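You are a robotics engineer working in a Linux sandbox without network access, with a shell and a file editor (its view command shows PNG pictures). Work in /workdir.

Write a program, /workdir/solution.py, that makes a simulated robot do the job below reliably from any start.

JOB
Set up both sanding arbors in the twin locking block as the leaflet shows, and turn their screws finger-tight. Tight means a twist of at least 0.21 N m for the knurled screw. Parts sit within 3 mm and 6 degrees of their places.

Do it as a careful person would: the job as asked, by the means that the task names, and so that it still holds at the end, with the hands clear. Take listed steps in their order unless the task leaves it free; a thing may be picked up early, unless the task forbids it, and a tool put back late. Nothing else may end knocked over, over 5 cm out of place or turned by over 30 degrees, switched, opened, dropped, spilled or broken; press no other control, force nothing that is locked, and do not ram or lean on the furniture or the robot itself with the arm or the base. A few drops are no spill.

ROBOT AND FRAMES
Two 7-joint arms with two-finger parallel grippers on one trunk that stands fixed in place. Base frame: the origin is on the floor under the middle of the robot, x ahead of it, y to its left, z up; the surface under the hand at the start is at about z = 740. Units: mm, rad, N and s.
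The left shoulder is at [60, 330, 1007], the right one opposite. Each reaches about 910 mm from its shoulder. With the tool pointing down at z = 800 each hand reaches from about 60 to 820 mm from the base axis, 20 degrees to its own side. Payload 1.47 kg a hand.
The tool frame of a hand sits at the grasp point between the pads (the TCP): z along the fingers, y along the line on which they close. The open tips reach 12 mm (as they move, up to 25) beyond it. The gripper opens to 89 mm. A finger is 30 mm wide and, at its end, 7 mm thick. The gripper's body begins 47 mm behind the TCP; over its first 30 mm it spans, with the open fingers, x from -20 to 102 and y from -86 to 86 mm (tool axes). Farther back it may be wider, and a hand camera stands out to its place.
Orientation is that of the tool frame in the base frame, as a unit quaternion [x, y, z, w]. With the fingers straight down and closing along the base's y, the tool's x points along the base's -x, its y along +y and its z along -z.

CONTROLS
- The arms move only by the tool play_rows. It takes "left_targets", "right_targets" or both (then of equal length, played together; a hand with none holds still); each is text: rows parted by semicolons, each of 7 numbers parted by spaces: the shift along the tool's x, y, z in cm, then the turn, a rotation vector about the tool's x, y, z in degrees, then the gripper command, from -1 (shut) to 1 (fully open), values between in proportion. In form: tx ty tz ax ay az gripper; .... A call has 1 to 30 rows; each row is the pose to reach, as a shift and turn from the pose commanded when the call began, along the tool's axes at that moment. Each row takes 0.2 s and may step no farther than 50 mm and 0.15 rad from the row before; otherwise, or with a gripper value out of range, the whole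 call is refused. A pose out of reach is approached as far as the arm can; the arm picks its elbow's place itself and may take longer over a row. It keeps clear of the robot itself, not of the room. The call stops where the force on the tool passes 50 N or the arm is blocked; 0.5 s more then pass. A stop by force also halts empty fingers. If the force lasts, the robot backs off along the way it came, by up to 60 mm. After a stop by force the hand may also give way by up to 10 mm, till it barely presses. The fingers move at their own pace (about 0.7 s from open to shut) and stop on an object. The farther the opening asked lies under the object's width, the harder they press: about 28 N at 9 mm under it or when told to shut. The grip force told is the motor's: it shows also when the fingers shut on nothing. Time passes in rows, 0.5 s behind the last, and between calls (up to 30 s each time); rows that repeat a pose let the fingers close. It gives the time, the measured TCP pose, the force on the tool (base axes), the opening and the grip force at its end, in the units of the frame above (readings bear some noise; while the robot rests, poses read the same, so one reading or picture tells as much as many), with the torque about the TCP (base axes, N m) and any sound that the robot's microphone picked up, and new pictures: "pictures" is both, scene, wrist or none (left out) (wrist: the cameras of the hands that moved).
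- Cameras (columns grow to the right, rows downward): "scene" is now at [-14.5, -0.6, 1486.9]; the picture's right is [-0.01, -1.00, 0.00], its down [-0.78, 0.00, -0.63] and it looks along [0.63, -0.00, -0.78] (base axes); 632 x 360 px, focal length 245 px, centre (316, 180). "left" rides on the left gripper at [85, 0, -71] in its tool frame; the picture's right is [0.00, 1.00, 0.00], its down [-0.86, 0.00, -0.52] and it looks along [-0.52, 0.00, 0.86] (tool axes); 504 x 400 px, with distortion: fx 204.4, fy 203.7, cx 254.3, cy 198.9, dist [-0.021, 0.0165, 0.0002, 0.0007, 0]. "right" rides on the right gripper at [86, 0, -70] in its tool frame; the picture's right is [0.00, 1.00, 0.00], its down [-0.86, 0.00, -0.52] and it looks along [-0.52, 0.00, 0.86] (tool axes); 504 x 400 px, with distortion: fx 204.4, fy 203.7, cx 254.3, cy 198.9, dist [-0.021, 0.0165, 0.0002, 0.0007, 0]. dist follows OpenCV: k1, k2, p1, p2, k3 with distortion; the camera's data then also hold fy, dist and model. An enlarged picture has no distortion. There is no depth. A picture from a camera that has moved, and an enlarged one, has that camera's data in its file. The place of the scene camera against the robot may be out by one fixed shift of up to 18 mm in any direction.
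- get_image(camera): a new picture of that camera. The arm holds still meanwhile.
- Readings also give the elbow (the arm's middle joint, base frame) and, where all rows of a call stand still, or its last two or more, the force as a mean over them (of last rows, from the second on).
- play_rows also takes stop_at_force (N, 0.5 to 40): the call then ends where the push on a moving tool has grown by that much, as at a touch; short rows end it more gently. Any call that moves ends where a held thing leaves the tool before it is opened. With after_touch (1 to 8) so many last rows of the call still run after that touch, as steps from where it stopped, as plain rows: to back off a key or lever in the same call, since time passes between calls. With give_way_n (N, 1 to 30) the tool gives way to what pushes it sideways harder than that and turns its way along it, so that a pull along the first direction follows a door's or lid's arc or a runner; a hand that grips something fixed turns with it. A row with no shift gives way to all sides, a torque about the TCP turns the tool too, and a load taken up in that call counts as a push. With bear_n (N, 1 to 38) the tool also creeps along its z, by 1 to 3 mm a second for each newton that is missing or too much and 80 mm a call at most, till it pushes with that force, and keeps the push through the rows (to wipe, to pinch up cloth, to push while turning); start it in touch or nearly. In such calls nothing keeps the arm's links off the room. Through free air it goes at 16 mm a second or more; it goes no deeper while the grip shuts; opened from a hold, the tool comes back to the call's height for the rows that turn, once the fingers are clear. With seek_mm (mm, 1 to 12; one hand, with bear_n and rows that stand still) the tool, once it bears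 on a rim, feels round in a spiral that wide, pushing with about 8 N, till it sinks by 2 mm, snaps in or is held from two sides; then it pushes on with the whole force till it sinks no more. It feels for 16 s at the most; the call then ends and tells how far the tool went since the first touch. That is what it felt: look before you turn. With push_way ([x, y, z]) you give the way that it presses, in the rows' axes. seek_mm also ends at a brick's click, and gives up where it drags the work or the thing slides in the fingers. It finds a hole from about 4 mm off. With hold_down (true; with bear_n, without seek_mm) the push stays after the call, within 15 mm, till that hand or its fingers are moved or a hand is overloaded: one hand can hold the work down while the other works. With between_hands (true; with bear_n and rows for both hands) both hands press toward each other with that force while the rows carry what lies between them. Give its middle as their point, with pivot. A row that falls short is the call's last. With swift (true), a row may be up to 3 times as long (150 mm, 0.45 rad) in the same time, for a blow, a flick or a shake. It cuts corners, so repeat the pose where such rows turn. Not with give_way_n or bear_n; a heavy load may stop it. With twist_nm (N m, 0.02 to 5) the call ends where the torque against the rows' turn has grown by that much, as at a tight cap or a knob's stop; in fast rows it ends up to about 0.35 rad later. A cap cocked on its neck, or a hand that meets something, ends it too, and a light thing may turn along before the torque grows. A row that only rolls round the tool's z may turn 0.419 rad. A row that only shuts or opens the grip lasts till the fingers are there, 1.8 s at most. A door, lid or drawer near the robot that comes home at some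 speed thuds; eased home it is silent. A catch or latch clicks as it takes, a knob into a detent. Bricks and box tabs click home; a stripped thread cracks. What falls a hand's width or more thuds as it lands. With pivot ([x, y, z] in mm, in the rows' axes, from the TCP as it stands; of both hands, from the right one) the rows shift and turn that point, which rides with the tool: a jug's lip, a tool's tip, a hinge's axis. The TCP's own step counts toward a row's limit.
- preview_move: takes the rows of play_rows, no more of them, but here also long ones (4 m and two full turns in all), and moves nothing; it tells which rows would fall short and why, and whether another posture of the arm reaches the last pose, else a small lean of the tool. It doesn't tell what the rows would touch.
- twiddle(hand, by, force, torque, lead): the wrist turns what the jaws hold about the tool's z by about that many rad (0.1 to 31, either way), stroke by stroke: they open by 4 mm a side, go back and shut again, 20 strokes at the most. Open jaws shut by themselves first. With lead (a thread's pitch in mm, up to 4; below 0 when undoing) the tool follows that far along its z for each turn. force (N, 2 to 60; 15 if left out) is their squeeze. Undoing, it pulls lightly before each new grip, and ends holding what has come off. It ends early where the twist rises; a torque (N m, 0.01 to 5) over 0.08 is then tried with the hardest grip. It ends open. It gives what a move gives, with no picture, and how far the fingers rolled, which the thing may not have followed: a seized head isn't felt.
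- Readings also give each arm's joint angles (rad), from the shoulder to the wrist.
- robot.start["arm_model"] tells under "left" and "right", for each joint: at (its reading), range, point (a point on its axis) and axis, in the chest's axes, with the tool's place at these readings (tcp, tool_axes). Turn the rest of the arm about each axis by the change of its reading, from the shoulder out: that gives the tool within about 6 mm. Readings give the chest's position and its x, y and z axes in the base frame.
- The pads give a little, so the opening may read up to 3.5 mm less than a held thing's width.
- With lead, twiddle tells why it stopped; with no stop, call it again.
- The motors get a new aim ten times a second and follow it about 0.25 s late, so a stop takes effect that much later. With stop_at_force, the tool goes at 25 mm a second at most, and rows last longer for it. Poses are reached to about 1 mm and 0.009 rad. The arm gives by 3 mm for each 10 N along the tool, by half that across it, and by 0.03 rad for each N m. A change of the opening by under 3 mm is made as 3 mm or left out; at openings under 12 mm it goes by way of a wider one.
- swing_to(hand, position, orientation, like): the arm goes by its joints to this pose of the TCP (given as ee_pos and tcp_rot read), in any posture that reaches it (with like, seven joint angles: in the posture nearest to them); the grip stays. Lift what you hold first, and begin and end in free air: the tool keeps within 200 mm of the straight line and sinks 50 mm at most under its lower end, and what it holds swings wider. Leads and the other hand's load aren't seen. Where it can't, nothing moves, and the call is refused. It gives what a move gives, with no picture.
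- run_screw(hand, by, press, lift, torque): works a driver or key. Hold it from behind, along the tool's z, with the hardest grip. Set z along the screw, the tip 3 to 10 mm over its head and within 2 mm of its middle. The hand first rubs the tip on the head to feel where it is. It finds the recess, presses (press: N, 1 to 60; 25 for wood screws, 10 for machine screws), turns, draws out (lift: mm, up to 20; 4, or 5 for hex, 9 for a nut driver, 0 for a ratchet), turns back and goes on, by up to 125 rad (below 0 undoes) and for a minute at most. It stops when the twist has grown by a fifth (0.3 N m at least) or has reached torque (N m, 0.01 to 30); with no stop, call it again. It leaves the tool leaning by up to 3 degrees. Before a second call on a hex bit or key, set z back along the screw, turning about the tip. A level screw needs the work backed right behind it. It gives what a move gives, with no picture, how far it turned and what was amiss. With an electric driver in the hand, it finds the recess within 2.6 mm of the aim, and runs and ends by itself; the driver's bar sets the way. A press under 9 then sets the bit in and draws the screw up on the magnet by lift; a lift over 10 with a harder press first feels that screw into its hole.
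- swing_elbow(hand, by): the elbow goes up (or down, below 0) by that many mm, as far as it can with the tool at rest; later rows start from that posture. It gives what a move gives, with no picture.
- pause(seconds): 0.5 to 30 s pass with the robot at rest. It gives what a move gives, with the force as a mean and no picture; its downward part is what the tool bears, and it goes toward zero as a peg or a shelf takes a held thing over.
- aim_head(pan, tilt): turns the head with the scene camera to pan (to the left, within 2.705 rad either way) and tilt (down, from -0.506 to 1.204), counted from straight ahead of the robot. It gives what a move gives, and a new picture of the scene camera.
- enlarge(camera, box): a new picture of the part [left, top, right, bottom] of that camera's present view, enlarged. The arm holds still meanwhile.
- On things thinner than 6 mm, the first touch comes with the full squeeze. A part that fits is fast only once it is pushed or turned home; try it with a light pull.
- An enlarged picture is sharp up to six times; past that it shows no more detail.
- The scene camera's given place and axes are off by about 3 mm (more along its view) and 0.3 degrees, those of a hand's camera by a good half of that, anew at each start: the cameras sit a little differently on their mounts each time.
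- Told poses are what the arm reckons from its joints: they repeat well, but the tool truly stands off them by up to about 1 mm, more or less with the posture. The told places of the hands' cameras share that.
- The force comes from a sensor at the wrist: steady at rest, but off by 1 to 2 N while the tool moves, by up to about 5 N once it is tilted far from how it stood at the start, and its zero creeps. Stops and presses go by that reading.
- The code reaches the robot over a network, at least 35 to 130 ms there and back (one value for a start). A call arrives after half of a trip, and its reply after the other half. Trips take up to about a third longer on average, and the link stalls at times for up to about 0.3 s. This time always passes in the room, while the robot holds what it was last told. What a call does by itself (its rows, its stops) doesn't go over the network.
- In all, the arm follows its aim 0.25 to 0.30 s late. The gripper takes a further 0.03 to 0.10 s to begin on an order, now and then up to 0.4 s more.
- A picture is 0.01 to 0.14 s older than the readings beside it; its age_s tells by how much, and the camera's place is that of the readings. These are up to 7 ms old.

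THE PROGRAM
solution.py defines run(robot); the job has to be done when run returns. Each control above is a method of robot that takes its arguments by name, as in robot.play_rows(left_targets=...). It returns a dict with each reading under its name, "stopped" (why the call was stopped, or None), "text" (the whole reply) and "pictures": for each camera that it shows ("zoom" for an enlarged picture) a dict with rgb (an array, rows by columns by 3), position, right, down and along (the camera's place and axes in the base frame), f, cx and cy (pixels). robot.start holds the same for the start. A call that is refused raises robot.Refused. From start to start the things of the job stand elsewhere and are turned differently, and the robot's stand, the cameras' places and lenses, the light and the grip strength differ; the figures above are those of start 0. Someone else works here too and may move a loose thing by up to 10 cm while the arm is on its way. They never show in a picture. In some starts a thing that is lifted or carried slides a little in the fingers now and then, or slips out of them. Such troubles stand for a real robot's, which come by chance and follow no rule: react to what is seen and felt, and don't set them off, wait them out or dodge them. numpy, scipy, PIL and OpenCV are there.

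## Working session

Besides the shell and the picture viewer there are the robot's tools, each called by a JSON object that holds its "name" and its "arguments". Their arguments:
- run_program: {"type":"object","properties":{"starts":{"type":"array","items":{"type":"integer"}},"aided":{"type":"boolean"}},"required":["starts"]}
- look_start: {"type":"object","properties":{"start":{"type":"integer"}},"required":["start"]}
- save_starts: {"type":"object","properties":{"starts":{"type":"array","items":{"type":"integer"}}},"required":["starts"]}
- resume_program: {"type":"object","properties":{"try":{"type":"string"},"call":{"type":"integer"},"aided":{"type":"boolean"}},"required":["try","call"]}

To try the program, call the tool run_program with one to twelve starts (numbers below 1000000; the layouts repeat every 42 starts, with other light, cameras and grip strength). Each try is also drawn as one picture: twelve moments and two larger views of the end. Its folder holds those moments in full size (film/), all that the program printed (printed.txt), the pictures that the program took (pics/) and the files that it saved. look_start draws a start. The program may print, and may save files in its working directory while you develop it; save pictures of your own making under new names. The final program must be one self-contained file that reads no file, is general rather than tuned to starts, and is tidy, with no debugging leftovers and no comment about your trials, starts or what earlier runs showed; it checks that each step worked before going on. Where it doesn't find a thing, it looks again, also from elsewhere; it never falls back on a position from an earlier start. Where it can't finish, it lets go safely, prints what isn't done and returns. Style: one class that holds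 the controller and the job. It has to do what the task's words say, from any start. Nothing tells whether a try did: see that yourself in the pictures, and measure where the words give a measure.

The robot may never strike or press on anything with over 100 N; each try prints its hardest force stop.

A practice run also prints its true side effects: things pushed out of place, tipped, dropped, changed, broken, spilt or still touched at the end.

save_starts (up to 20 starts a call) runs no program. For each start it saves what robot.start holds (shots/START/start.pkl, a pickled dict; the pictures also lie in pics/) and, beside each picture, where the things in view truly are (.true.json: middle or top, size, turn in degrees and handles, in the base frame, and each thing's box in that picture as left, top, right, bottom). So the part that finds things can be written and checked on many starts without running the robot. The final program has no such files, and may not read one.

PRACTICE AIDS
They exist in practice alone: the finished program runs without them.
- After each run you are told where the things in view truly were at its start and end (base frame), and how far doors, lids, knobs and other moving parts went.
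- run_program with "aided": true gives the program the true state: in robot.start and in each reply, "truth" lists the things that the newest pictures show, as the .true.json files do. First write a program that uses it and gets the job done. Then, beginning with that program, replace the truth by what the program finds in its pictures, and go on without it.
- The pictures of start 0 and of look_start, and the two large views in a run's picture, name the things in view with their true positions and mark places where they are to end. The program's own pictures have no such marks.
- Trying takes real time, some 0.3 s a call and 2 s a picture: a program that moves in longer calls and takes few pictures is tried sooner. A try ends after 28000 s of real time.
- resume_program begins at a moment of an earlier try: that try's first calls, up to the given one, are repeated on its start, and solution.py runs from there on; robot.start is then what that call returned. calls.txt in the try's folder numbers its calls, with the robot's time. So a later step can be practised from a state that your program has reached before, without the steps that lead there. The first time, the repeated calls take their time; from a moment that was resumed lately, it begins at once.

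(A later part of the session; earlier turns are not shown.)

```bash
cd /workdir && sed -n 480,960p dev/main.py
```

```text
        def residuals(values, points, scale):
            scaled = gaps(values, points) / scale
            return np.r_[points[:, 5] * np.sign(scaled) * np.sqrt(np.log1p(scaled ** 2)), values[2:] / doubts]

        values = np.zeros(4)
        for reach, scale in ((0.6 + 2 * pixel, 2 * pixel), (0.3 + 1.5 * pixel, pixel), (0.2 + 1.5 * pixel, pixel / 2)):
            points = self.rim_points(view, *pose_of(values), rims, reach)
            if len(points) < 12:
                return centre, rot[:, 2], 0.0
            values = least_squares(residuals, values, args=(points, scale), x_scale=[1, 1, 1, 0.05]).x
        share = points[np.abs(gaps(values, points)) < 0.1 + pixel / 2, 5].sum() / (48 * len(rims))
        top, frame = pose_of(values)
        return top, frame[:, 2], float(share)

    def locate(self, view, centre, reach, rims, z_doubt=0.0, tilt_doubt=0.0, least=0.3):
        """The best fit of these rims near centre as (middle of the top, axis, share), or None."""
        centre = np.asarray(centre, float)
        sight = (centre - view["eye"]) / (centre - view["eye"])[2]
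        levels = np.arange(-int(z_doubt), int(z_doubt) + 1) * 2.0
        matches = [match for level in levels
                   for match in self.match_rims(view, centre + level * sight, reach, rims, 0.12)[:2]]
        matches.sort(key=lambda match: -match[0])
        fits = [self.fit_rims(view, place, rims, z_doubt, tilt_doubt) for _, place in matches[:3]]
        best = max(fits, key=lambda fit: fit[2], default=None)
        self.log("locate", centre, "->", best, [round(m[0], 2) for m in matches[:3]])  #DBG
        return best if best and best[2] >= least else None

    def tints(self, view, colours):
        """Colours as logarithms: brightness against the table's, red over green and blue over green against steel's."""
        red, green, blue = np.moveaxis(np.log((colours + 5) / (self.table_colour[view["hand"]] + 5)), -1, 0)
        return np.stack([(red + green + blue) / 3, red - green + 0.19, blue - green - 0.2], -1)

    def band_tints(self, view, centre, band):
        """The mean tints on the spokes of a circular band; NaN where a spoke is out of view."""
        colours, inside = self.sample(view, self.rings_of_points(centre, np.linspace(*band, 5), 24), "rgb")
        return np.where(inside.all(1)[:, None], self.tints(view, colours.mean(1)), np.nan)

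    @staticmethod
    def has_colour(tints, colour):
        light, red, blue = np.moveaxis(tints, -1, 0)
        if colour == "black":
            return (light < 0) & (np.hypot(red, blue) < 0.16) | (light < -0.4) & (red < 0.22) & (blue > -0.22)
        if colour == "steel":
            return (light > 0) & (np.hypot(red, blue) < 0.16)
        hue, tolerance, least = HUES[colour]
        off_hue = (np.degrees(np.arctan2(blue, red)) - hue + 180) % 360 - 180
        return (np.abs(off_hue) < tolerance) & (np.hypot(red, blue) > least) & (light > -0.9)

    def colour_share(self, view, centre, band, colour):
        """The share of a circular band that has this colour."""
        return float(np.mean(self.has_colour(self.band_tints(view, centre, band), colour)))

    def looks_like(self, view, top, kind):
        return self.colour_share(view, top, PARTS[kind]["band"], PARTS[kind]["colour"])

    # ----------------------------------------------------------- finding things

    def in_block_frame(self, points):
        """Points as (away from the robot, from socket B toward A, z), from the middle of the block."""
        across = (self.sockets["A"] - self.sockets["B"])[:2]
        across = across / np.linalg.norm(across)
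        flat = np.asarray(points)[..., :2] - (self.sockets["A"] + self.sockets["B"])[:2] / 2
        return np.stack([flat @ [across[1], -across[0]], flat @ across, np.asarray(points)[..., 2]], -1)

    def block_yaw(self):
        across = self.sockets["A"] - self.sockets["B"]
        return float(np.degrees(np.arctan2(-across[0], across[1])))

    def is_hidden(self, eye, point, margin=0.0):
        """Whether a fixture lies between the camera and the point."""
        sight = point + np.linspace(0.02, 0.9, 90)[:, None] * (eye - point)
        return bool(self.fixture_distance(sight).min() < margin)

    def sees(self, hand, point):
        place, rot = self.pose(hand)
        return not self.is_hidden(place + rot @ self.mount[hand]["place"], point, 12)

    def find_sockets(self, view, centre, reach):
        matches = self.match_rims(view, [*centre[:2], SOCKET_Z], reach, SOCKET_RIMS, 0.25)
        places = [place for _, place in matches if self.colour_share(view, place + 8 * UP, (29, 36), "yellow") > 0.8
                  and self.colour_share(view, place, (2, 12), "yellow") < 0.5]
        for left in places:
            for right in places:
                if left[1] - right[1] > 90 and abs(np.linalg.norm(left - right) - SOCKET_PITCH) < 6:
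                    return {name: self.fit_rims(view, place, SOCKET_RIMS)[0]
                            for name, place in (("A", left), ("B", right))}
        return None

    def find_arbors(self, view, centre, reach):
        found = []
        for score, place in self.match_rims(view, [*centre[:2], ARBOR_STAND_TOP], reach, SPINDLE_RIMS, 0.4)[:12]:
            face, hole = self.band_tints(view, place, (6.3, 8.2)), self.band_tints(view, place, (0.5, 3))
            collar = self.band_tints(view, place - SPINDLE_LENGTH * UP, (13, 17))
            if np.mean(self.has_colour(face, "steel")) > 0.7 and np.mean(face[:, 0] - hole[:, 0]) > 0.3:
                if np.mean(np.hypot(*collar.T[1:]) < 0.15) > 0.65 and self.match_rims(view, place, 2.5, COLLAR_RIMS, 0.25):
                    found.append(dict(kind="arbor", top=place, score=score))
        return found

    def lies_open(self, view, place):
        """Whether this is a place on the bench, beside the block, that neither a fixture nor an open finger hides."""
        away, across, _ = self.in_block_frame(place)
        beside, along, _ = view["rot"].T @ (self.at_height(view, place, view["tcp"][2] - 12) - view["tcp"])
        return (-222 < away < 260 and abs(across) < 480 and (abs(away) > 52 or abs(across) > 139)
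                and (beside > 22 or abs(along) < 35) and not self.is_hidden(view["eye"], place, -2))

    def find_parts(self, view, centre, reach):
        found = []
        for kind in RIMMED:
            part = PARTS[kind]
            z = SCREW_STAND_TOP if kind == "screw" else TABLE + part["height"]
            radius = part["width"] / 2
            for score, place in self.match_rims(view, [*centre[:2], z], reach, part["rims"], 0.33)[:40]:
                if self.looks_like(view, place, kind) < 0.8 or not self.lies_open(view, place):
                    continue
                if self.colour_share(view, place, (radius + 3, radius + 5), part["colour"]) > 0.65:
                    continue
                if kind == "screw" and self.colour_share(view, place, (1, 5), "black") < 0.6:
                    continue
                found.append(dict(kind=kind, top=place, score=score))
        kept = []
        for thing in sorted(found, key=lambda t: -t["score"] - 0.15 * (PARTS[t["kind"]]["width"] > 45)):
            if not any(self.covers(view, other, thing["top"]) for other in kept):
                kept.append(thing)
        return kept

    def find_fallen_screws(self, view, centre, reach, others):
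        """Screws, however they lie, by their dark outlines on wood; away from the other things."""
        grid = self.level_grid(reach, 1.5) + [*centre[:2], TABLE + 20]
        dark = self.dark_field(view, grid)
        blobs = cv2.GaussianBlur(dark, (0, 0), 5) - cv2.GaussianBlur(dark, (0, 0), 15)
        found = []
        for place in grid[(blobs == maximum_filter(blobs, 21)) & (blobs > 0.3)]:
            if any(self.covers(view, other, place) for other in others + found) or not self.lies_open(view, place):
                continue
            surroundings = self.band_tints(view, place, (24, 30))
            if np.isfinite(surroundings).all() and self.has_colour(surroundings, "wood").mean() > 0.4:
                found.append(self.fit_screw([view], place, 0.8))
        self.log("screws", [(t["kind"], t["top"].round().tolist(), round(t["score"], 2)) for t in found])  #DBG
        return [screw for screw in found if screw["score"] > 0.2]

    def outline_gains(self, view, head, axis, shape, cell):
        """For shifts of a screw by up to 10 mm: the dark area that it explains, less the area that it gets wrong.
        Also returns the area of its outline."""
        half, frame = int(40 / cell), Rotation.align_vectors([axis], [UP])[0].as_matrix()
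        inner = np.zeros((2 * half + 1, 2 * half + 1), np.float32)
        for radius, *ends in shape:
            rims = np.concatenate([self.rings_of_points(head + end * axis, [radius], 24, frame) for end in ends])
            flat = (self.at_height(view, rims, head[2]) - head)[..., 1::-1] / cell + half
            cv2.fillConvexPoly(inner, cv2.convexHull(np.round(16 * flat).astype(np.int32)), 1, shift=4)
        margin = cv2.dilate(inner, np.ones((2 * int(2.5 / cell) + 1,) * 2, np.uint8)) - inner
        dark = self.dark_field(view, head + self.level_grid(half * cell + 10, cell))
        gains = cv2.GaussianBlur(cv2.matchTemplate(dark, 2 * inner - margin, cv2.TM_CCORR), (0, 0), 1.0) - inner.sum()
        perspective = ((view["eye"][2] - TABLE) / (view["eye"] - head)[2]) ** 2
        return gains * perspective, inner.sum() * perspective

    def fit_screw(self, views, near, cell):
        """The pose in which a screw near this point, as the first view shows it, fits all views best."""
        rests = [("screw", SCREW_STAND_TOP - SCREW_LENGTH, 0, SCREW_SHAPE[:2])]
        rests += [(kind, base, heading, SCREW_SHAPE) for kind in SCREW_RESTS for base in (TABLE, TABLE + SCREW_STAND_HEIGHT)
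                  for heading in np.arange(0, 360, 15 * cell if kind == "lying screw" else 360)]
        fits = []
        for kind, base, heading, shape in rests:
            tilt, height = SCREW_RESTS[kind]
            axis = self.turn("z", heading) @ self.turn("y", tilt) @ UP
            head = self.at_height(views[0], near, base + height)
            gains, area = (sum(terms) for terms in zip(*(self.outline_gains(view, head, axis, shape, cell) for view in views)))
            head[:2] += (np.unravel_index(np.argmax(gains), gains.shape) - (np.array(gains.shape) - 1) / 2) * cell
            top, axis = (head - 31 * axis, UP) if kind == "upturned screw" else (head + 6 * axis, axis)
            fits.append((gains.max(), dict(kind=kind, top=top, head=head, axis=axis, score=float(gains.max() / area))))
        self.fits = fits  #DBG
        return max(fits, key=lambda fit: fit[0])[1]

    @staticmethod
    def covers(view, thing, point):
        """Whether the line of sight to the point runs through the thing."""
        arbor = thing["kind"] == "arbor"
        width, height = (44, 100) if arbor else (PARTS[thing["kind"]][key] for key in ("width", "height"))
        sight = (point - view["eye"]) / (point - view["eye"])[2]
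        passing = point + (thing["top"][2] - np.linspace(0, height, 6) - point[2])[:, None] * sight
        return bool(np.linalg.norm(passing[:, :2] - thing["top"][:2], axis=1).min() < width / 2)

    def take_stock(self, view, centre, reach):
        """Replaces what is known about this patch of the table by what the picture shows."""
        arbors = self.find_arbors(view, centre, reach) if len(self.to_do_of("arbor")) else []
        arbors = [arbor for arbor in arbors if self.fixture_distance(arbor["top"][None])[0] > 15]
        parts = [part for part in self.find_parts(view, centre, reach)
                 if not any(self.covers(view, arbor, part["top"]) for arbor in arbors)]
        if self.to_do[0][1] == "screw":
            parts += self.find_fallen_screws(view, centre, reach, parts)
        found = arbors + parts

        def is_outdated(thing):
            if any(np.linalg.norm(thing["top"] - new["top"]) < 22 for new in found):
                return True
            return ((np.abs(thing["top"] - centre)[:2] < np.asarray(reach) - 5).all()
                    and self.sample(view, self.rings_of_points(thing["top"], [30.0], 8))[1].all()
                    and not self.is_hidden(view["eye"], thing["top"], 15))

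        self.things = [thing for thing in self.things if not is_outdated(thing)] + found
        for kind, pitch in (("arbor", 90), ("screw", 60)):
            tops = [thing["top"] for thing in self.things if thing["kind"] == kind]
            if len(tops) == 2 and abs(np.linalg.norm(tops[0] - tops[1]) - pitch) < 8:
                self.stands[kind] = tops
        self.log("stock", [(t["kind"], t["top"][:2].round().tolist(), round(t["score"], 2)) for t in found])  #DBG

    def to_do_of(self, kind):
        return [step for step in self.to_do if step[1] == kind]

    def overview(self, hand, x, y):
        """A picture from high above (x, y), and the patch of table that it shows."""
        self.rise(hand, TRAVEL_Z)
        self.opening[hand] = 89.0
        place = self.drawn_in(hand, [x - 25, y, TABLE + 360])
        self.travel(hand, place)
        view = self.picture(hand, [*place[:2], TABLE], 500)
        if hand not in self.table_colour:
            patch = self.rings_of_points([x - 40, y, TABLE], np.linspace(10, 110, 40), 120)
            colours, inside = self.sample(view, patch, "rgb")
            logs = np.log(colours[inside] + 5)
            brown = (np.abs(logs[:, 0] - logs[:, 1] - 0.26) < 0.16) & (np.abs(logs[:, 2] - logs[:, 1] + 0.24) < 0.16)
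            self.table_colour[hand] = np.median(colours[inside][brown if brown.mean() > 0.15 else slice(None)], 0)
        return view, np.array([x + 20, y, TABLE]), np.array([250.0, 300.0])

    def survey(self, x=545.0, y=200.0):
        self.overviews += [self.overview(hand, x, SIDE[hand] * y) for hand in SIDE]
        for overview in self.overviews:
            self.sockets = self.sockets or self.find_sockets(*overview) or {}
        while self.sockets and self.overviews:
            self.take_stock(*self.overviews.pop(0))

    def known(self, kind):
        """The things of this kind on the table, however they lie."""
        return [thing for thing in self.things if thing["kind"].endswith(kind)]

    def search(self, found):
        """Looks over the table from one place after another until found() holds."""
        for x, y in ((545, 200), (480, 60), (620, 300), (620, 100), (470, 330)):
            if found():
                return True
            self.survey(x, y)
        return bool(found())

    # -------------------------------------------------------------- keeping clear

    @staticmethod
    def box_distance(points, middle, half, top):
        """Signed distance from points to an upright box that stands on the table."""
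        beyond = np.concatenate([np.abs(points[:, :2] - middle) - half, points[:, 2:] - top], 1)
        return np.linalg.norm(np.maximum(beyond, 0), axis=1) + np.minimum(beyond.max(1), 0)

    @staticmethod
    def post_distance(points, middle, radius, top):
        beyond = np.stack([np.linalg.norm(points[:, :2] - middle[:2], axis=1) - radius, points[:, 2] - top], 1)
        return np.linalg.norm(np.maximum(beyond, 0), axis=1) + np.minimum(beyond.max(1), 0)

    def stand_distance(self, points, kind, half, height):
        """Distance to the stand in which the two things of this kind were seen."""
        if kind not in self.stands:
            return np.full(len(points), np.inf)
        first, second = self.stands[kind]
        frame = self.turn("z", np.degrees(np.arctan2(*(second - first)[1::-1])))
        return self.box_distance((points - (first + second) / 2 * [1, 1, 0]) @ frame, [0, 0], half, TABLE + height)

    def fixture_distance(self, points):
        """Distance to the block, the arbors in it, their stand, and the leaflet with its shelf."""
        local = self.in_block_frame(points)
        slope = (local[:, 2] - (TABLE + 80) - (local[:, 0] - 92) * 1.373) / 1.7
        distances = [self.box_distance(local, [0, 0], [45, 132], TABLE + 10),
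                     self.box_distance(local, [190, 0], [102, 218], TABLE + 80),
                     np.maximum(self.box_distance(local, [189, 0], [97, 210], TABLE + 345), slope),
                     self.stand_distance(points, "arbor", [85, 40], 80)]
        for name, across in (("A", SOCKET_PITCH / 2), ("B", -SOCKET_PITCH / 2)):
            distances.append(self.box_distance(local, [0, across], [40, 40], TABLE + 98))
            if (name, "arbor") not in self.to_do:
                distances.append(self.post_distance(local, [0, across], 28, ARBOR_SEATED_TOP + 24))
        return np.min(distances, 0)

    def clearance(self, points, ignoring):
        distances = [self.fixture_distance(points)]
        for thing in self.things:
            if thing is not ignoring:
                radius = 20 if thing["kind"] == "arbor" else PARTS[thing["kind"]]["width"] / 2
                distances.append(self.post_distance(points, thing["top"], radius, thing["top"][2]))
        if ignoring is None or ignoring["kind"] != "screw":
            distances.append(self.stand_distance(points, "screw", [55, 20], SCREW_STAND_HEIGHT))
        return float(np.min(distances))

    @cache
    def hand_points(self, opening):
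        """Points on the undersides of the fingers, linkage, body and camera, in the tool frame."""
        inner, knuckle = opening / 2, 60 + 0.3 * opening
        slabs = ((-15, 15, inner, inner + 7, self.tip_length(opening)), (-15, 15, inner, inner + 15, 6),
                 (-12, 12, inner, inner + 22, -8), (-12, 12, inner, inner + 36, -28), (-7, 7, 40, knuckle, -42),
                 (-24, 24, 0, 54, -46), (-38, 38, 0, 54, -85), (-60, -35, 0, 24, -85), (68, 112, 0, 17, -50),
                 (37, 70, 0, 7, -85), (-48, 48, 0, 62, -135), (-60, 60, 55, 62, -250))
        points = [(x, sign * y, z) for x0, x1, y0, y1, z in slabs for sign in (1, -1)
                  for x in np.linspace(x0, x1, int((x1 - x0) / 8) + 2)
                  for y in np.linspace(y0, y1, int((y1 - y0) / 8) + 2)]
        return np.array(points)

    def grip_place(self, kind, top, rot):
        """The TCP for taking a part with the finger tips just short of its underside.
        A leaning hand takes it nearer the tips' lower corner."""
        part = PARTS[kind]
        short = 3.0 if part["height"] > 15 else 1.3
        tip = self.tip_length(part["width"])
        contact = rot @ [-np.clip(25 * rot[2, 0], -5, 5), 0.0, tip - 6]
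        lowest = -tip * rot[2, 2] + 15 * abs(rot[2, 0])
        return np.array([*(top - contact)[:2], top[2] - part["height"] + lowest + short])

    def grasp_merit(self, hand, thing, place, yaw, lean, opening):
        """How good a grasp is: by the room round the hand, the reach, the camera's view and earlier failures."""
        rot = self.attitude(yaw, lean)
        room = self.clearance(self.hand_points(opening) @ rot.T + place, thing)
        eye = place + rot @ self.mount[hand]["place"] + 48 * UP
        failures = sum(1.0 if hand == other and abs(yaw - old) < 25 else 0.4
                       for other, old, top in self.failed_grasps if np.linalg.norm(top - thing["top"]) < 12)
        return (min(room, 12) + 3 * min(room - 4, 0) + min(self.spare_reach(hand, place + 160 * UP, rot) - 8, 0)
                - 30 * self.is_hidden(eye, thing["top"], 8) - 15 * failures)

    def grasp_rolls(self, hand, thing):
        """The rolls of the wrist to choose from; a lying screw is taken across its axis."""
        if thing["kind"] != "lying screw":
            return np.arange(10, 345, 7.5)
        heading = np.degrees(np.arctan2(*thing["axis"][1::-1]))
        rolls = SIDE[hand] * (heading + np.array([0, 180]) - self.wrist_yaw(hand, thing["top"], 0)) % 360
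        return rolls[(rolls > 10) & (rolls < 345)]

    def plan_grasp(self, hand, thing, name):
        """The best way for this hand to take a part to this arbor: (merit, yaw, lean, opening)."""
        plans = []
        for lean in LEANS if thing["kind"] == "lying screw" else self.stances(hand, self.arbor_top(name) + 52 * UP):
            cost = 6 + abs(lean) / 4 if lean else 0
            if plans and max(plans)[0] > 12 - cost:
                break
            for roll in self.grasp_rolls(hand, thing):
                yaw = self.wrist_yaw(hand, thing["top"], roll)
                place = self.grip_place(thing["kind"], thing["top"], self.attitude(yaw, lean))
                for spare in (14, 9):
                    opening = PARTS[thing["kind"]]["width"] + spare
                    merit = self.grasp_merit(hand, thing, place, yaw, lean, opening)
                    plans.append((merit - cost - abs(roll - 20) / 70 - (14 - spare) / 2.5, yaw, lean, opening))
        return max(plans)

    # ------------------------------------------------------------------- arbors

    def flats_yaw(self, view, top):
        """The direction in which the flats of an arbor's flanges face, and how clearly they show."""
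        toward = np.degrees(np.arctan2(*(view["eye"] - top)[1::-1]))
        yaws, along = toward + np.arange(-75, 75.1, 1.0), np.linspace(-9.5, 9.5, 20)
        normals = np.stack([np.cos(np.radians(yaws)), np.sin(np.radians(yaws)), 0 * yaws], 1)
        tangents = np.cross(UP, normals)
        pixel = self.pixel_size(view, top - 90 * UP)
        offsets = 21.0 + np.arange(-2.5, 2.5, pixel / 2)
        scores = np.zeros(len(yaws))
        for depth in (86.0, 89.0, 98.0, 101.0):
            points = (top - depth * UP + normals[:, None, None] * offsets[:, None]
                      + tangents[:, None, None] * along[:, None, None])
            values = self.sample(view, points.reshape(-1, len(offsets), 3))[0].reshape(len(yaws), len(along), -1, 3)
            slope = gaussian_filter1d(values, 2.0, axis=2, order=1)
            ends = [np.linalg.norm(piece.mean(1), axis=2) for piece in np.split(slope, 4, axis=1)]
            scores += (np.minimum(np.linalg.norm(slope.mean(1), axis=2), 1.5 * np.min(ends, 0)) ** 2).sum(1)
        scores = gaussian_filter1d(scores, 1.5)
        best = int(np.argmax(scores))
        rival = scores[np.abs(yaws - yaws[best]) > 15].max()
        return (yaws[best] + 90) % 180 - 90, float(scores[best] / rival)

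    def look_at_arbor(self, hand, top, reach):
        """Measures an arbor's top and the turn of its flats from close by."""
        self.opening[hand] = 60.0
        sights = []
        for roll in (15, 50):
            yaw = self.wrist_yaw(hand, top, roll)
            place = self.drawn_in(hand, top + self.turn("z", yaw) @ [-25.0, 0.0, 50.0])
            self.travel(hand, place, yaw, over=place[2])
            view = self.picture(hand, top - 42 * UP, 115)
            fit = self.locate(view, top, reach, SPINDLE_RIMS, z_doubt=4.0, least=0.5)
            if fit is None:
                raise Missing("the arbor is not where it was")
            sights.append((*self.flats_yaw(view, fit[0]), fit[0]))
            self.log("flats", sights[-1])  #DBG
            if sights[-1][1] > 3:
                break
        flats, _, top = max(sights, key=lambda sight: sight[1])
        return top, flats

    def plan_carry(self, hand, top, goal, twist):
        """The yaw for gripping an arbor, and the lean, with which the hand reaches the goal once turned by twist."""
        plans = []
        for lean in (0.0, 12.0, 18.0, 24.0, 30.0):
            for roll in np.arange(15, 290, 5):
                yaw = self.wrist_yaw(hand, top, roll)
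                if 15 <= SIDE[hand] * (yaw + twist - self.wrist_yaw(hand, goal, 0)) <= 290:
                    spare = min(self.spare_reach(hand, np.array([*top[:2], goal[2]]), self.attitude(yaw, lean)),
                                self.spare_reach(hand, goal, self.attitude(yaw + twist, lean)))
                    plans.append((min(spare, 25) - lean / 3 - roll / 100, yaw, lean))
        return max(plans)[1:]

    def seat_arbor(self, name):
        if not self.search(lambda: self.known("arbor")):
            raise GiveUp("no arbor is to be seen")
        socket = self.sockets[name]
        arbor = min(self.known("arbor"), key=lambda thing: np.linalg.norm(thing["top"] - socket))
        hand = "left" if self.in_block_frame(arbor["top"])[1] > -SOCKET_PITCH else "right"
        if hand not in self.camera_error:
            self.calibrate(hand, arbor["top"])
            self.measure_sockets(hand)
            socket = self.sockets[name]
        self.rise(hand, TRAVEL_Z)
        top, flats = self.look_at_arbor(hand, arbor["top"], 12)
        twist = (self.block_yaw() - flats + 90) % 180 - 90
        yaw, lean = self.plan_carry(hand, top, np.array([*socket[:2], TRAVEL_Z]), twist)
        self.log("carry", yaw, lean, twist)  #DBG
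        self.opening[hand] = 50.0
        self.travel(hand, top + 45 * UP, yaw, lean, over=top[2] + 45)
        self.descend(hand, top - 26 * UP)
        self.grasp(hand, 22, yaw, lean)
        self.things = [thing for thing in self.things if thing is not arbor]
        self.rise(hand, TRAVEL_Z, step=15)
        self.travel(hand, np.array([*socket[:2], TRAVEL_Z]), yaw + twist, lean)
        self.insert_arbor(hand, socket, yaw + twist, lean)
        self.set_fingers(hand, 50.0)
        self.rise(hand, ARBOR_SEATED_TOP + 50)
        top = self.arbor_top(name)
        self.stay(hand)
        fit = self.locate(self.picture(hand, top, 48), top, 6, SPINDLE_RIMS, z_doubt=4.0, least=0.5)
        self.log("arbor seated", fit and fit[0] - top)  #DBG
        if fit is None:
            raise Missing("the arbor does not stand in its socket")
        if fit[0][2] > ARBOR_SEATED_TOP + 4:
            self.things.append(dict(kind="arbor", top=fit[0], score=1.0))
            raise Setback("the arbor has not gone down into its pocket")

    def insert_arbor(self, hand, socket, yaw, lean):
        """Lowers the held arbor into the socket, and turns it to and fro until its flats drop into the pocket."""
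        self.stay(hand)
        offset = 26 * UP
        view = self.picture(hand, self.place_of(hand) + offset, 50)
        fit = self.locate(view, view["tcp"] + offset, 8, SPINDLE_RIMS, z_doubt=6.0, tilt_doubt=2.0)
        if fit:
            offset = fit[0] - view["tcp"]
        self.log("arbor in hand", offset, fit and fit[1])  #DBG
        self.move(hand, [*(socket - offset)[:2], TRAVEL_Z - 6], yaw, lean)
        seated = ARBOR_SEATED_TOP - offset[2]
        left = self.lower(hand, seated - 4, 12) - 4
        self.log("arbor left", left)  #DBG
        for twist in (0, 6, -6, 14, -14, 25, -25):
            if left < 2.0:
                break
            self.glide(hand, self.aim[hand][0] + 2 * UP, yaw + twist, lean, twist_nm=0.4)
            self.press(hand, 9, give_way_n=3)
            left = self.place_of(hand)[2] - seated
            self.log("arbor twist", twist, left)  #DBG
        if left > 25:
            raise Setback("the arbor does not go into its socket")

    # ---------------------------------------------------------------- measuring

    def calibrate(self, hand, top):
        """Finds how the hand's camera truly sits by looking at one spindle from several sides."""
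        self.rise(hand, TRAVEL_Z)
        self.opening[hand] = 60.0
        sights = []
        for roll, height in ((20, 90), (20, 38), (75, 38), (130, 38), (130, 90)):
            self.travel(hand, self.drawn_in(hand, top + height * UP), self.wrist_yaw(hand, top, roll), over=top[2] + 36)
            self.stay(hand)
            view = self.picture(hand, top, 45)
            fit = self.locate(view, top, 9, SPINDLE_RIMS, z_doubt=2.5, least=0.5)
            if fit:
                sights.append((view, fit[0] - view["eye"]))

        def residuals(values):
            misses = []
            for view, ray in sights:
                ray = Rotation.from_rotvec(view["rot"] @ values[3:6]).apply(ray)
                miss = top + values[6:] - view["eye"] - view["rot"] @ values[:3] - ray
                range_miss = miss @ ray / (ray @ ray) * ray
                misses.extend((miss - range_miss) / 0.15 + range_miss / 1.0)
            return np.r_[misses, values[:3] / 2.0, values[3:6] / 0.004, values[8] / 0.5]
```

```bash
cd /workdir && sed -n 960,1420p dev/main.py
```

```text
        result = least_squares(residuals, np.zeros(9), loss="soft_l1", x_scale=[1] * 3 + [0.01] * 3 + [1] * 3)
        self.log("calib", hand, result.x[:3], np.degrees(result.x[3:6]), top + result.x[6:], result.fun.round(1))  #DBG
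        if len(sights) < 4 or np.abs(result.fun).max() > 10:
            raise Missing("the arbor is not where it was")
        self.camera_error[hand] = result.x[:6]

    def measure_sockets(self, hand):
        for name, socket in list(self.sockets.items()):
            self.travel(hand, self.drawn_in(hand, socket + 130 * UP))
            fit = self.locate(self.picture(hand, socket, 70), socket, 8, SOCKET_RIMS)
            if fit:
                self.sockets[name] = fit[0]

    def stack_top_height(self, name):
        return ARBOR_SEATED_TOP - SPINDLE_LENGTH + sum(PARTS[kind]["height"] for kind in self.stacks[name])

    def arbor_top(self, name):
        return np.array([*self.sockets[name][:2], ARBOR_SEATED_TOP])

    def arbor_stance(self, hand, name, lean=None):
        """The yaw and lean with which the hand works on this arbor; the least lean unless one is given."""
        top = self.arbor_top(name)
        lean = next(iter(self.stances(hand, top + 52 * UP))) if lean is None else lean
        return self.wrist_yaw(hand, top, 180 if lean > 0 else 20), lean

    def look_down_on(self, hand, name):
        self.rise(hand, ARBOR_SEATED_TOP + 52)
        self.opening[hand] = 66.0
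        self.travel(hand, self.arbor_top(name) + 52 * UP, *self.arbor_stance(hand, name))
        self.stay(hand)

    def measure_spindle(self, hand, name):
        """Notes where this hand sees the spindle's top, or the hole of the washer on it."""
        capped = "washer" in self.stacks[name]
        top = self.arbor_top(name)
        self.look_down_on(hand, name)
        lift = (self.stack_top_height(name) - top[2]) * UP if capped else np.zeros(3)
        view = self.picture(hand, top + lift, 48)
        fit = self.locate(view, top + lift, 6, PARTS["washer"]["rims"] if capped else SPINDLE_RIMS, least=0.45)
        if fit is None:
            raise Setback(f"the top of arbor {name} is not to be seen")
        self.spindles[hand][name] = fit[0] - lift
        self.log("spindle", hand, name, fit[0])  #DBG

    # -------------------------------------------------------------- loose parts

    def choose(self, name, kind):
        """The hand, and the part of this kind, with which the grasp is easiest."""
        if not self.search(lambda: self.known(kind)):
            raise GiveUp(f"no {kind} is to be seen")
        choices = []
        for hand in SIDE:
            for thing in self.known(kind):
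                own_side = SIDE[hand] * self.in_block_frame(thing["top"])[1]
                merit = self.plan_grasp(hand, thing, name)[0] + min(own_side / 30, 1) + min(own_side + 90, 0) / 5
                merit += 40 * min(thing["score"] - 0.6, 0)
                choices.append((merit, hand, thing))
        return max(choices, key=lambda choice: choice[0])[1:]

    def approach(self, hand, thing, name):
        """Brings the open hand over a part as it is best taken; returns the yaw and lean."""
        _, yaw, lean, self.opening[hand] = self.plan_grasp(hand, thing, name)
        self.log("plan", thing["kind"], hand, self.plan_grasp(hand, thing, name))  #DBG
        rot = self.attitude(yaw, lean)
        grip = self.grip_place(thing["kind"], thing["top"], rot)
        self.failed_grasps.append((hand, yaw, thing["top"]))
        self.cross(hand, self.ceiling(hand, grip, rot, TRAVEL_Z - 20), yaw, lean)
        self.move(hand, grip + 100 * UP, yaw, lean)
        self.descend(hand, grip + 48 * UP, step=8)
        return yaw, lean

    def is_fallen_screw(self, thing):
        in_stand = any(np.linalg.norm(thing["top"] - top) < 5 for top in self.stands.get("screw", ()))
        return thing["kind"].endswith("screw") and not in_stand

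    def study_screw(self, hand, thing, overview):
        """Finds out from two more sides how a screw lies that is not in its stand."""
        middle, views = thing.get("head", thing["top"]), [overview]
        for roll in (100, 200):
            self.travel(hand, self.drawn_in(hand, [*middle[:2], TRAVEL_Z - 20]), self.wrist_yaw(hand, middle, roll))
            self.stay(hand)
            if self.sees(hand, middle):
                views.append(self.picture(hand, middle, 90))
        thing.update(self.fit_screw(views, middle, 0.6))
        self.log("STUDY", len(views), thing)  #DBG
        return views

    def measure_part(self, hand, thing, kind, earlier_views):
        """Updates a part's place, and the way it lies, from a picture taken close by."""
        middle = thing.get("head", thing["top"])
        view = self.picture(hand, middle, PARTS[kind]["width"] + (42 if earlier_views else 25))
        if earlier_views:
            thing.update(self.fit_screw([view, *earlier_views], middle, 0.4))
            self.log("SCREW", thing)  #DBG
            if thing["score"] < 0.3:
                raise Missing("the screw is no longer there")
        if kind == "washer":
            cupped = self.match_rims(view, middle, 9, PARTS["upturned washer"]["rims"], 0.63)
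            thing["kind"] = "upturned washer" if cupped else "washer"
        if thing["kind"] in RIMMED:
            fit = self.locate(view, thing["top"], 9, PARTS[thing["kind"]]["rims"], least=0.2)
            if fit is None:
                raise Missing(f"the {kind} is no longer there")
            thing["top"] = fit[0]

    def take_part(self, hand, kind, last, name):
        """Picks a part up, and notes how it looks in the fingers while it still stands on its place."""
        self.rise(hand, TRAVEL_Z)
        self.opening[hand] = 89.0
        self.travel(hand, self.drawn_in(hand, [*last[:2], TRAVEL_Z]))
        overview = self.picture(hand, last, 290)
        self.take_stock(overview, last, np.array([140.0, 160.0]))
        thing = min(self.known(kind), key=lambda other: np.linalg.norm(other["top"] - last), default=None)
        if thing is None or np.linalg.norm((thing["top"] - last)[:2]) > 25:
            raise Setback(f"the {kind} is no longer there")
        views = self.study_screw(hand, thing, overview) if self.is_fallen_screw(thing) else []
        yaw, lean = self.approach(hand, thing, name)
        self.measure_part(hand, thing, kind, views)
        if thing["kind"] == "lying screw":
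            askew = (np.degrees(np.arctan2(*thing["axis"][1::-1])) - yaw + 90) % 180 - 90
            if abs(askew) > 20:
                raise Setback("the screw lies otherwise than it seemed")
            yaw += askew
        part = PARTS[thing["kind"]]
        grip = self.grip_place(thing["kind"], thing["top"], self.attitude(yaw, lean))
        self.move(hand, grip + 46 * UP, yaw, lean)
        self.descend(hand, grip)
        self.grasp(hand, part.get("grip", part["width"]), yaw, lean, soft="drum" in kind)
        self.failed_grasps.pop()
        self.things = [other for other in self.things if other is not thing]
        self.note_held(hand, thing["kind"], thing["top"], thing.get("axis", UP))
        if thing["kind"] in RIMMED and self.sees(hand, thing["top"]):
            held = self.held[hand]
            seen, tipped = self.view_held(hand, thing["kind"], held["seen"])
            held.update(seen=seen, bias=(seen - held["seen"]) * [1, 0, 1], tipped=tipped)

    def note_held(self, hand, kind, top, axis):
        """Notes where the held part's top is in the tool frame, and the lean with which its axis is upright."""
        place, rot = self.pose(hand)
        self.held[hand].update(kind=kind, seen=rot.T @ (top - place) * [1, 0, 1], bias=np.zeros(3), tipped=0.0,
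                               upright=float(np.degrees(np.arctan2(axis @ rot[:, 0], -axis @ rot[:, 2]))))

    def turn_over(self, giver, name, kind):
        """Passes an upturned part to the other hand, which takes it from its true top; returns that hand."""
        taker, held, part = OTHER[giver], self.held[giver], PARTS[kind]
        lean = self.arbor_stance(taker, name)[1]
        rooms = {hand: MEETING + [0, 110 * SIDE[hand], 0] for hand in SIDE}
        spare_places = [np.array([MEETING[0] - 30, y, TABLE + 25]) for y in range(-120, 121, 40)]
        spare_place = max(spare_places, key=lambda place: self.clearance(place[None], None))
        self.park(taker)
        self.rise(giver, TRAVEL_Z, step=25)
        self.opening[taker] = part["width"] + 14
        try:
            for hand in (giver, taker):
                self.move(hand, rooms[hand], 90 * SIDE[hand])
                self.move(hand, rooms[hand], 90 * SIDE[hand], 90 + (held["lean"] if hand == giver else 0))
            self.move(giver, MEETING)
            place, rot = self.pose(giver)
            frame = self.attitude(90 * SIDE[taker], 90) @ self.turn("z", -90 * SIDE[taker]) @ DOWN.T
            length = SCREW_LENGTH if kind == "screw" else part["height"]
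            face = place + rot @ (held["seen"] - held["bias"]) + length * frame[:, 2]
            grip = face + frame @ self.grip_place(kind, np.zeros(3), self.attitude(0, lean))
            self.move(taker, rooms[taker], rot=frame @ self.attitude(0, lean))
            self.move(taker, grip + 35 * frame[:, 2], step=20)
            self.stay(taker)
            self.glide(taker, grip, step=5, stop_at_force=5)
            self.log("handover miss", self.place_of(taker) - grip)  #DBG
            self.dbg_scene()  #DBG
            if np.linalg.norm(self.place_of(taker) - grip) > 2.5:
                raise Setback("the hands do not meet")
            self.grasp(taker, part["width"], self.wrist_yaw(taker, spare_place), lean)
            self.held[taker]["place"] = spare_place
            self.note_held(taker, kind, face, frame[:, 2])
            self.set_fingers(giver, held["opening"])
        finally:
            self.part_hands(rooms)
        return taker

    def part_hands(self, rooms):
        """Draws the hands apart after they have met, and turns them upright."""
        level = [hand for hand in SIDE if self.aim[hand][1][2, 2] > -0.7]
        for hand in level:
            with suppress(Slipped):
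                self.move(hand, rooms[hand], step=20)
        for hand in level:
            with suppress(Slipped):
                self.move(hand, rooms[hand], rot=self.attitude(90 * SIDE[hand], 90))
            with suppress(Slipped):
                self.move(hand, rooms[hand], 90 * SIDE[hand])
        if not any(self.held.values()):
            raise Slipped("it slipped out of the fingers")

    def view_held(self, hand, kind, expected):
        """The middle of a held part's top in the tool frame, and how far the part has tipped in the fingers."""
        part = PARTS[kind]
        self.stay(hand)
        place, rot = self.pose(hand)
        view = self.picture(hand, place + rot @ expected - part["height"] / 3 * UP, part["width"] + 22)
        fit = self.locate(view, view["tcp"] + view["rot"] @ expected, 6, part["rims"], 2.0, 3.0, least=0.2)
        if fit is None:
            self.log("NOT SEEN IN HAND")  #DBG
            raise Setback(f"the {kind} sits badly in the fingers")
        top = view["rot"].T @ (fit[0] - view["tcp"])
        tipped = float(np.degrees(np.arcsin(np.cross(UP, fit[1]) @ view["rot"][:, 1])))
        self.log("held", kind, "expected", expected, "seen", top, "tilt", tipped, round(fit[2], 2))  #DBG
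        return top, tipped

    def fetch(self, name, kind):
        """Picks up a part for this arbor; returns the hand that has it."""
        hand, thing = self.choose(name, kind)
        if hand not in self.camera_error:
            self.calibrate(hand, self.arbor_top("A" if hand == "left" else "B"))
        if name not in self.spindles[hand] or kind == "screw":
            self.measure_spindle(hand, name)
        self.take_part(hand, kind, thing["top"], name)
        if "upturned" in self.held[hand]["kind"]:
            self.spindles[OTHER[hand]].setdefault(name, self.spindles[hand][name])
            hand = self.turn_over(hand, name, kind)
        return hand

    def line_up(self, hand, name, kind, mouth, length):
        """Brings the held part's lower end just over the mouth; returns the TCP's height over that end."""
        held = self.held[hand]
        steep = abs(held["upright"]) > 36
        yaw, lean = self.arbor_stance(hand, name, held["upright"] if steep else held["lean"])
        over = TRAVEL_Z + 80 if steep else TRAVEL_Z - 15
        self.rise(hand, over, step=25)
        self.travel(hand, self.arbor_top(name) + (64 if kind == "screw" else 52) * UP, yaw, lean, over=over)
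        seen, tipped = (held["seen"], 0.0) if steep else self.view_held(hand, kind, held["seen"])
        tipped -= held["tipped"]
        self.log("moved in hand", seen - held["seen"], tipped)  #DBG
        if np.linalg.norm(seen - held["seen"]) < 0.8 and abs(tipped) < 1.5:
            seen, tipped = held["seen"], 0.0
        end = self.attitude(yaw, lean - tipped) @ (seen - held["bias"]) - length * UP
        self.move(hand, mouth - end + 7 * UP, yaw, lean - tipped, step=20)
        return -end[2]

    def slide_on(self, hand, name, kind):
        """Lowers the held part down the spindle; feels for the way in, and turns the part where it binds."""
        spindle, seat = self.spindles[hand][name], self.stack_top_height(name)
        seated = seat + self.line_up(hand, name, kind, spindle, PARTS[kind]["height"])
        entered = max(1.5, ARBOR_SEATED_TOP - 7 - seat)
        gap = self.lower(hand, seated - 1.5, 7) - 1.5
        self.log("left", gap)  #DBG
        for _ in range(2):
            if gap > entered:
                self.press(hand, 7, seek_mm=3)
                gap = self.place_of(hand)[2] - seated
                self.log("left after seek", gap)  #DBG
        if gap > entered + 1:
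            raise Setback(f"the {kind} does not go onto the spindle")
        for twist in (15, 8, 15, 8):
            if gap > 2 and kind != "washer":
                self.swivel(hand, spindle, SIDE[hand] * twist)
                gap = self.lower(hand, seated - 1.5, 8, step=3) - 1.5
                self.log("left after twist", gap)  #DBG

    def press_home(self, hand, name, kind):
        """Sets the finger tips on the newest part, either side of the spindle, and feels that it is down."""
        spindle = self.spindles[hand][name]
        top = self.stack_top_height(name) + PARTS[kind]["height"]
        yaw, lean = self.arbor_stance(hand, name)
        self.opening[hand] = 27.0
        rot, tip = self.attitude(yaw, lean), self.tip_length(27.0)
        tips = np.array([*(tip * rot[:2, 2]), tip * rot[2, 2] - 15 * abs(rot[2, 0])])
        self.travel(hand, spindle + 26 * UP - tips, yaw, lean)
        self.stay(hand)
        gap = self.lower(hand, top - tips[2] - 5, 5) - 5
        self.log("touch", kind, gap, self.state[hand + "_ft_force"])  #DBG
        for force in (12, 24, 36, 36, 36):
            if gap > 1.8:
                self.press(hand, force)
                gap = self.place_of(hand)[2] + tips[2] - top
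                self.log("pressed", force, gap)  #DBG
        self.rise(hand, ARBOR_SEATED_TOP + 52, step=20)
        if gap < -3.5:
            raise Astray(f"the {kind} is not on the spindle")
        if gap > 2.5:
            raise GiveUp(f"the {kind} is stuck on arbor {name}")

    def check_washer(self, hand, name):
        top = np.array([*self.spindles[hand][name][:2], self.stack_top_height(name) + PARTS["washer"]["height"]])
        self.look_down_on(hand, name)
        view = self.picture(hand, top, 60)
        fit = self.locate(view, top, 12, PARTS["washer"]["rims"], least=0.4)
        self.log("washer", fit and fit[0] - top)  #DBG
        if fit is None or np.linalg.norm(fit[0] - top) > 2.0:
            raise Astray("the washer is not on the spindle")

    def put_on(self, name, kind):
        """Puts a part on an arbor and checks that it is there; a check that was cut short is only made again."""
        if not self.placed_by:
            hand = self.fetch(name, kind)
            with suppress(Slipped):
                self.slide_on(hand, name, kind)
            self.set_fingers(hand, PARTS[kind]["width"] + 12)
            self.placed_by = hand
        self.rise(self.placed_by, ARBOR_SEATED_TOP + 52, step=20)
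        if kind == "washer":
            self.check_washer(self.placed_by, name)
        else:
            self.press_home(self.placed_by, name, kind)
        self.stacks[name].append(kind)

    # ------------------------------------------------------------------- screws

    def start_screw(self, name):
        """Stands a screw in the arbor's threaded hole."""
        hand = self.fetch(name, "screw")
        washer = np.array([*self.spindles[hand][name][:2], self.stack_top_height(name)])
        with suppress(Slipped):
            touching = washer[2] + self.line_up(hand, name, "screw", washer, SCREW_LENGTH)
            depth = 16 - self.lower(hand, touching - 16, 5, step=3)
            self.log("screw depth", depth)  #DBG
            for _ in range(2):
                if depth < 10:
                    self.press(hand, 6, seek_mm=3)
                    depth = touching - self.place_of(hand)[2]
                    self.log("screw depth after seek", depth)  #DBG
            if depth < 8:
                raise Setback("the screw does not go into its hole")
        self.set_fingers(hand, 42.0)
        self.placed_by = hand
        self.rise(hand, washer[2] + 70 + 90 * abs(self.aim[hand][1][2, 0]), step=15)

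    def screw_yaw(self, hand, name):
        """A yaw from which the wrist can turn a good third of a turn clockwise."""
        return self.wrist_yaw(hand, self.sockets[name], 145 if hand == "left" else 60)

    def find_screw_head(self, hand, name):
        """The middle of the head of the screw in this arbor, or None."""
        washer, rims = np.array([*self.sockets[name][:2], self.stack_top_height(name)]), PARTS["screw"]["rims"]
        above = self.drawn_in(hand, washer + 68 * UP)
        self.rise(hand, above[2], step=15)
        self.opening[hand] = 44.0
        for yaw in self.screw_yaw(hand, name) + np.array([0.0, -50.0]):
            self.travel(hand, above, yaw, over=above[2])
            self.stay(hand)
            view = self.picture(hand, washer + 21 * UP, 60)
            matches = [match for height in np.arange(15, 31, 1.5)
                       for match in self.match_rims(view, washer + height * UP, 4, rims, 0.35)]
            if matches:
                top = self.fit_rims(view, max(matches, key=lambda match: match[0])[1], rims, z_doubt=2.0)[0]
                self.log("screw top", top - washer, max(m[0] for m in matches), self.looks_like(view, top, "screw"))  #DBG
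                if self.looks_like(view, top, "screw") > 0.5:
                    return top
        return None

    def firm_up(self, hand, top, yaw):
        """Turns the screw on with the full grip for as far as fingers can; returns the twist it took, in N m."""
        self.grasp(hand, PARTS["screw"]["width"], yaw, 0.0)
        self.held[hand] = None
        twists = []
        while len(twists) < 10 and sum(twist > FIRM_NM for twist in twists) < 2:
            self.swivel(hand, top, -12)
            twists.append(abs(self.state[hand + "_torque"][2]))
            self.log("   firm", twists[-1], self.state[hand + "_grip_width"])  #DBG
        self.swivel(hand, top, 4)
        self.set_fingers(hand, 44.0)
        self.log("FIRM", twists)  #DBG
        return float(sorted(twists)[-2])

    def run_down(self, hand):
        """Twiddles the screw in; returns whether it has begun to resist."""
        self.state = self.robot.twiddle(hand=hand, by=31, force=15, torque=SNUG_NM, lead=THREAD_PITCH)
        self.aim[hand], self.opening[hand] = self.pose(hand), self.state[hand + "_grip_width"]
        self.dbg_state(hand, self.state.get("fingers rolled"))  #DBG
        self.log("TWIDDLE", self.state.get("fingers rolled"), self.state.get("strokes"), self.state["stopped"])  #DBG
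        return bool(self.state["stopped"])

    def fasten(self, name):
        """Starts a screw unless one is there, runs it down, and turns it until it has been felt to be tight twice."""
        hand = "left" if name == "A" else "right"
        yaw = self.screw_yaw(hand, name)
        if not self.placed_by:
            self.start_screw(name)
        snug, felt_tight = False, 0
        for _ in range(12):
            top = self.find_screw_head(hand, name)
            if top is None:
                raise Astray("the screw is not in the arbor")
            grip = self.grip_place("screw", top, DOWN)
            self.move(hand, grip + 25 * UP, yaw)
            self.lower(hand, grip[2], 6)
            twist = self.firm_up(hand, top, yaw) if snug else 0.0
            felt_tight += (twist > TIGHT_NM) + (twist > FIRM_NM)
            if felt_tight >= 2:
                if top[2] > self.stack_top_height(name) + PARTS["screw"]["height"] + 3.5:
                    raise GiveUp(f"the screw of arbor {name} is tight before its head is down")
                return self.rise(hand, TRAVEL_Z, step=15)
            snug = twist > TIGHT_NM or self.run_down(hand)
        raise Setback("the screw does not get tight")

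    # ------------------------------------------------------------------ the job

    def recover(self, setback):
        """Sets down what is still held, and looks over the table again if things may lie elsewhere now."""
        carrying = [hand for hand in SIDE if self.held[hand]]
        for hand in carrying:
            self.put_back(hand)
        if carrying or isinstance(setback, Missing):
            self.survey()

    def attempt(self, name, kind):
        setback = self.placed_by = None
        for _ in range(12):
            try:
                self.recover(setback)
                self.log("=== STEP", name, kind)  #DBG
                for hand in SIDE:
                    if self.is_tangled(hand, 1.5):
                        self.untangle(hand)
                if kind == "arbor":
                    return self.seat_arbor(name)
                return self.fasten(name) if kind == "screw" else self.put_on(name, kind)
            except (Setback, self.robot.Refused) as trouble:
                setback = trouble
                if isinstance(trouble, Astray):
                    self.placed_by = None
                self.log("SETBACK", repr(setback))  #DBG
                self.dbg_scene()  #DBG
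        raise GiveUp(f"the {kind} for arbor {name}: {setback}")

    def stand_clear(self):
        for hand in SIDE:
            with suppress(Setback, self.robot.Refused):
                if self.held[hand]:
                    self.put_back(hand)
                self.park(hand)

    def run(self):
        self.to_do = [("B", "arbor"), ("A", "arbor"), *RECIPE, ("A", "screw"), ("B", "screw")]
        try:
            for hand in SIDE:
                self.untangle(hand)
            if not self.search(lambda: self.sockets):
                raise GiveUp("the locking block is not to be seen")
            while self.to_do:
                self.attempt(*self.to_do[0])
                self.to_do.pop(0)
        except (GiveUp, Setback, self.robot.Refused) as trouble:
            print(f"Stopped: {trouble}. Not done: " + ", ".join(f"{kind} on {name}" for name, kind in self.to_do))
        self.stand_clear()
        self.dbg_scene()  #DBG


def run(robot):
    ArborJob(robot).run()
```

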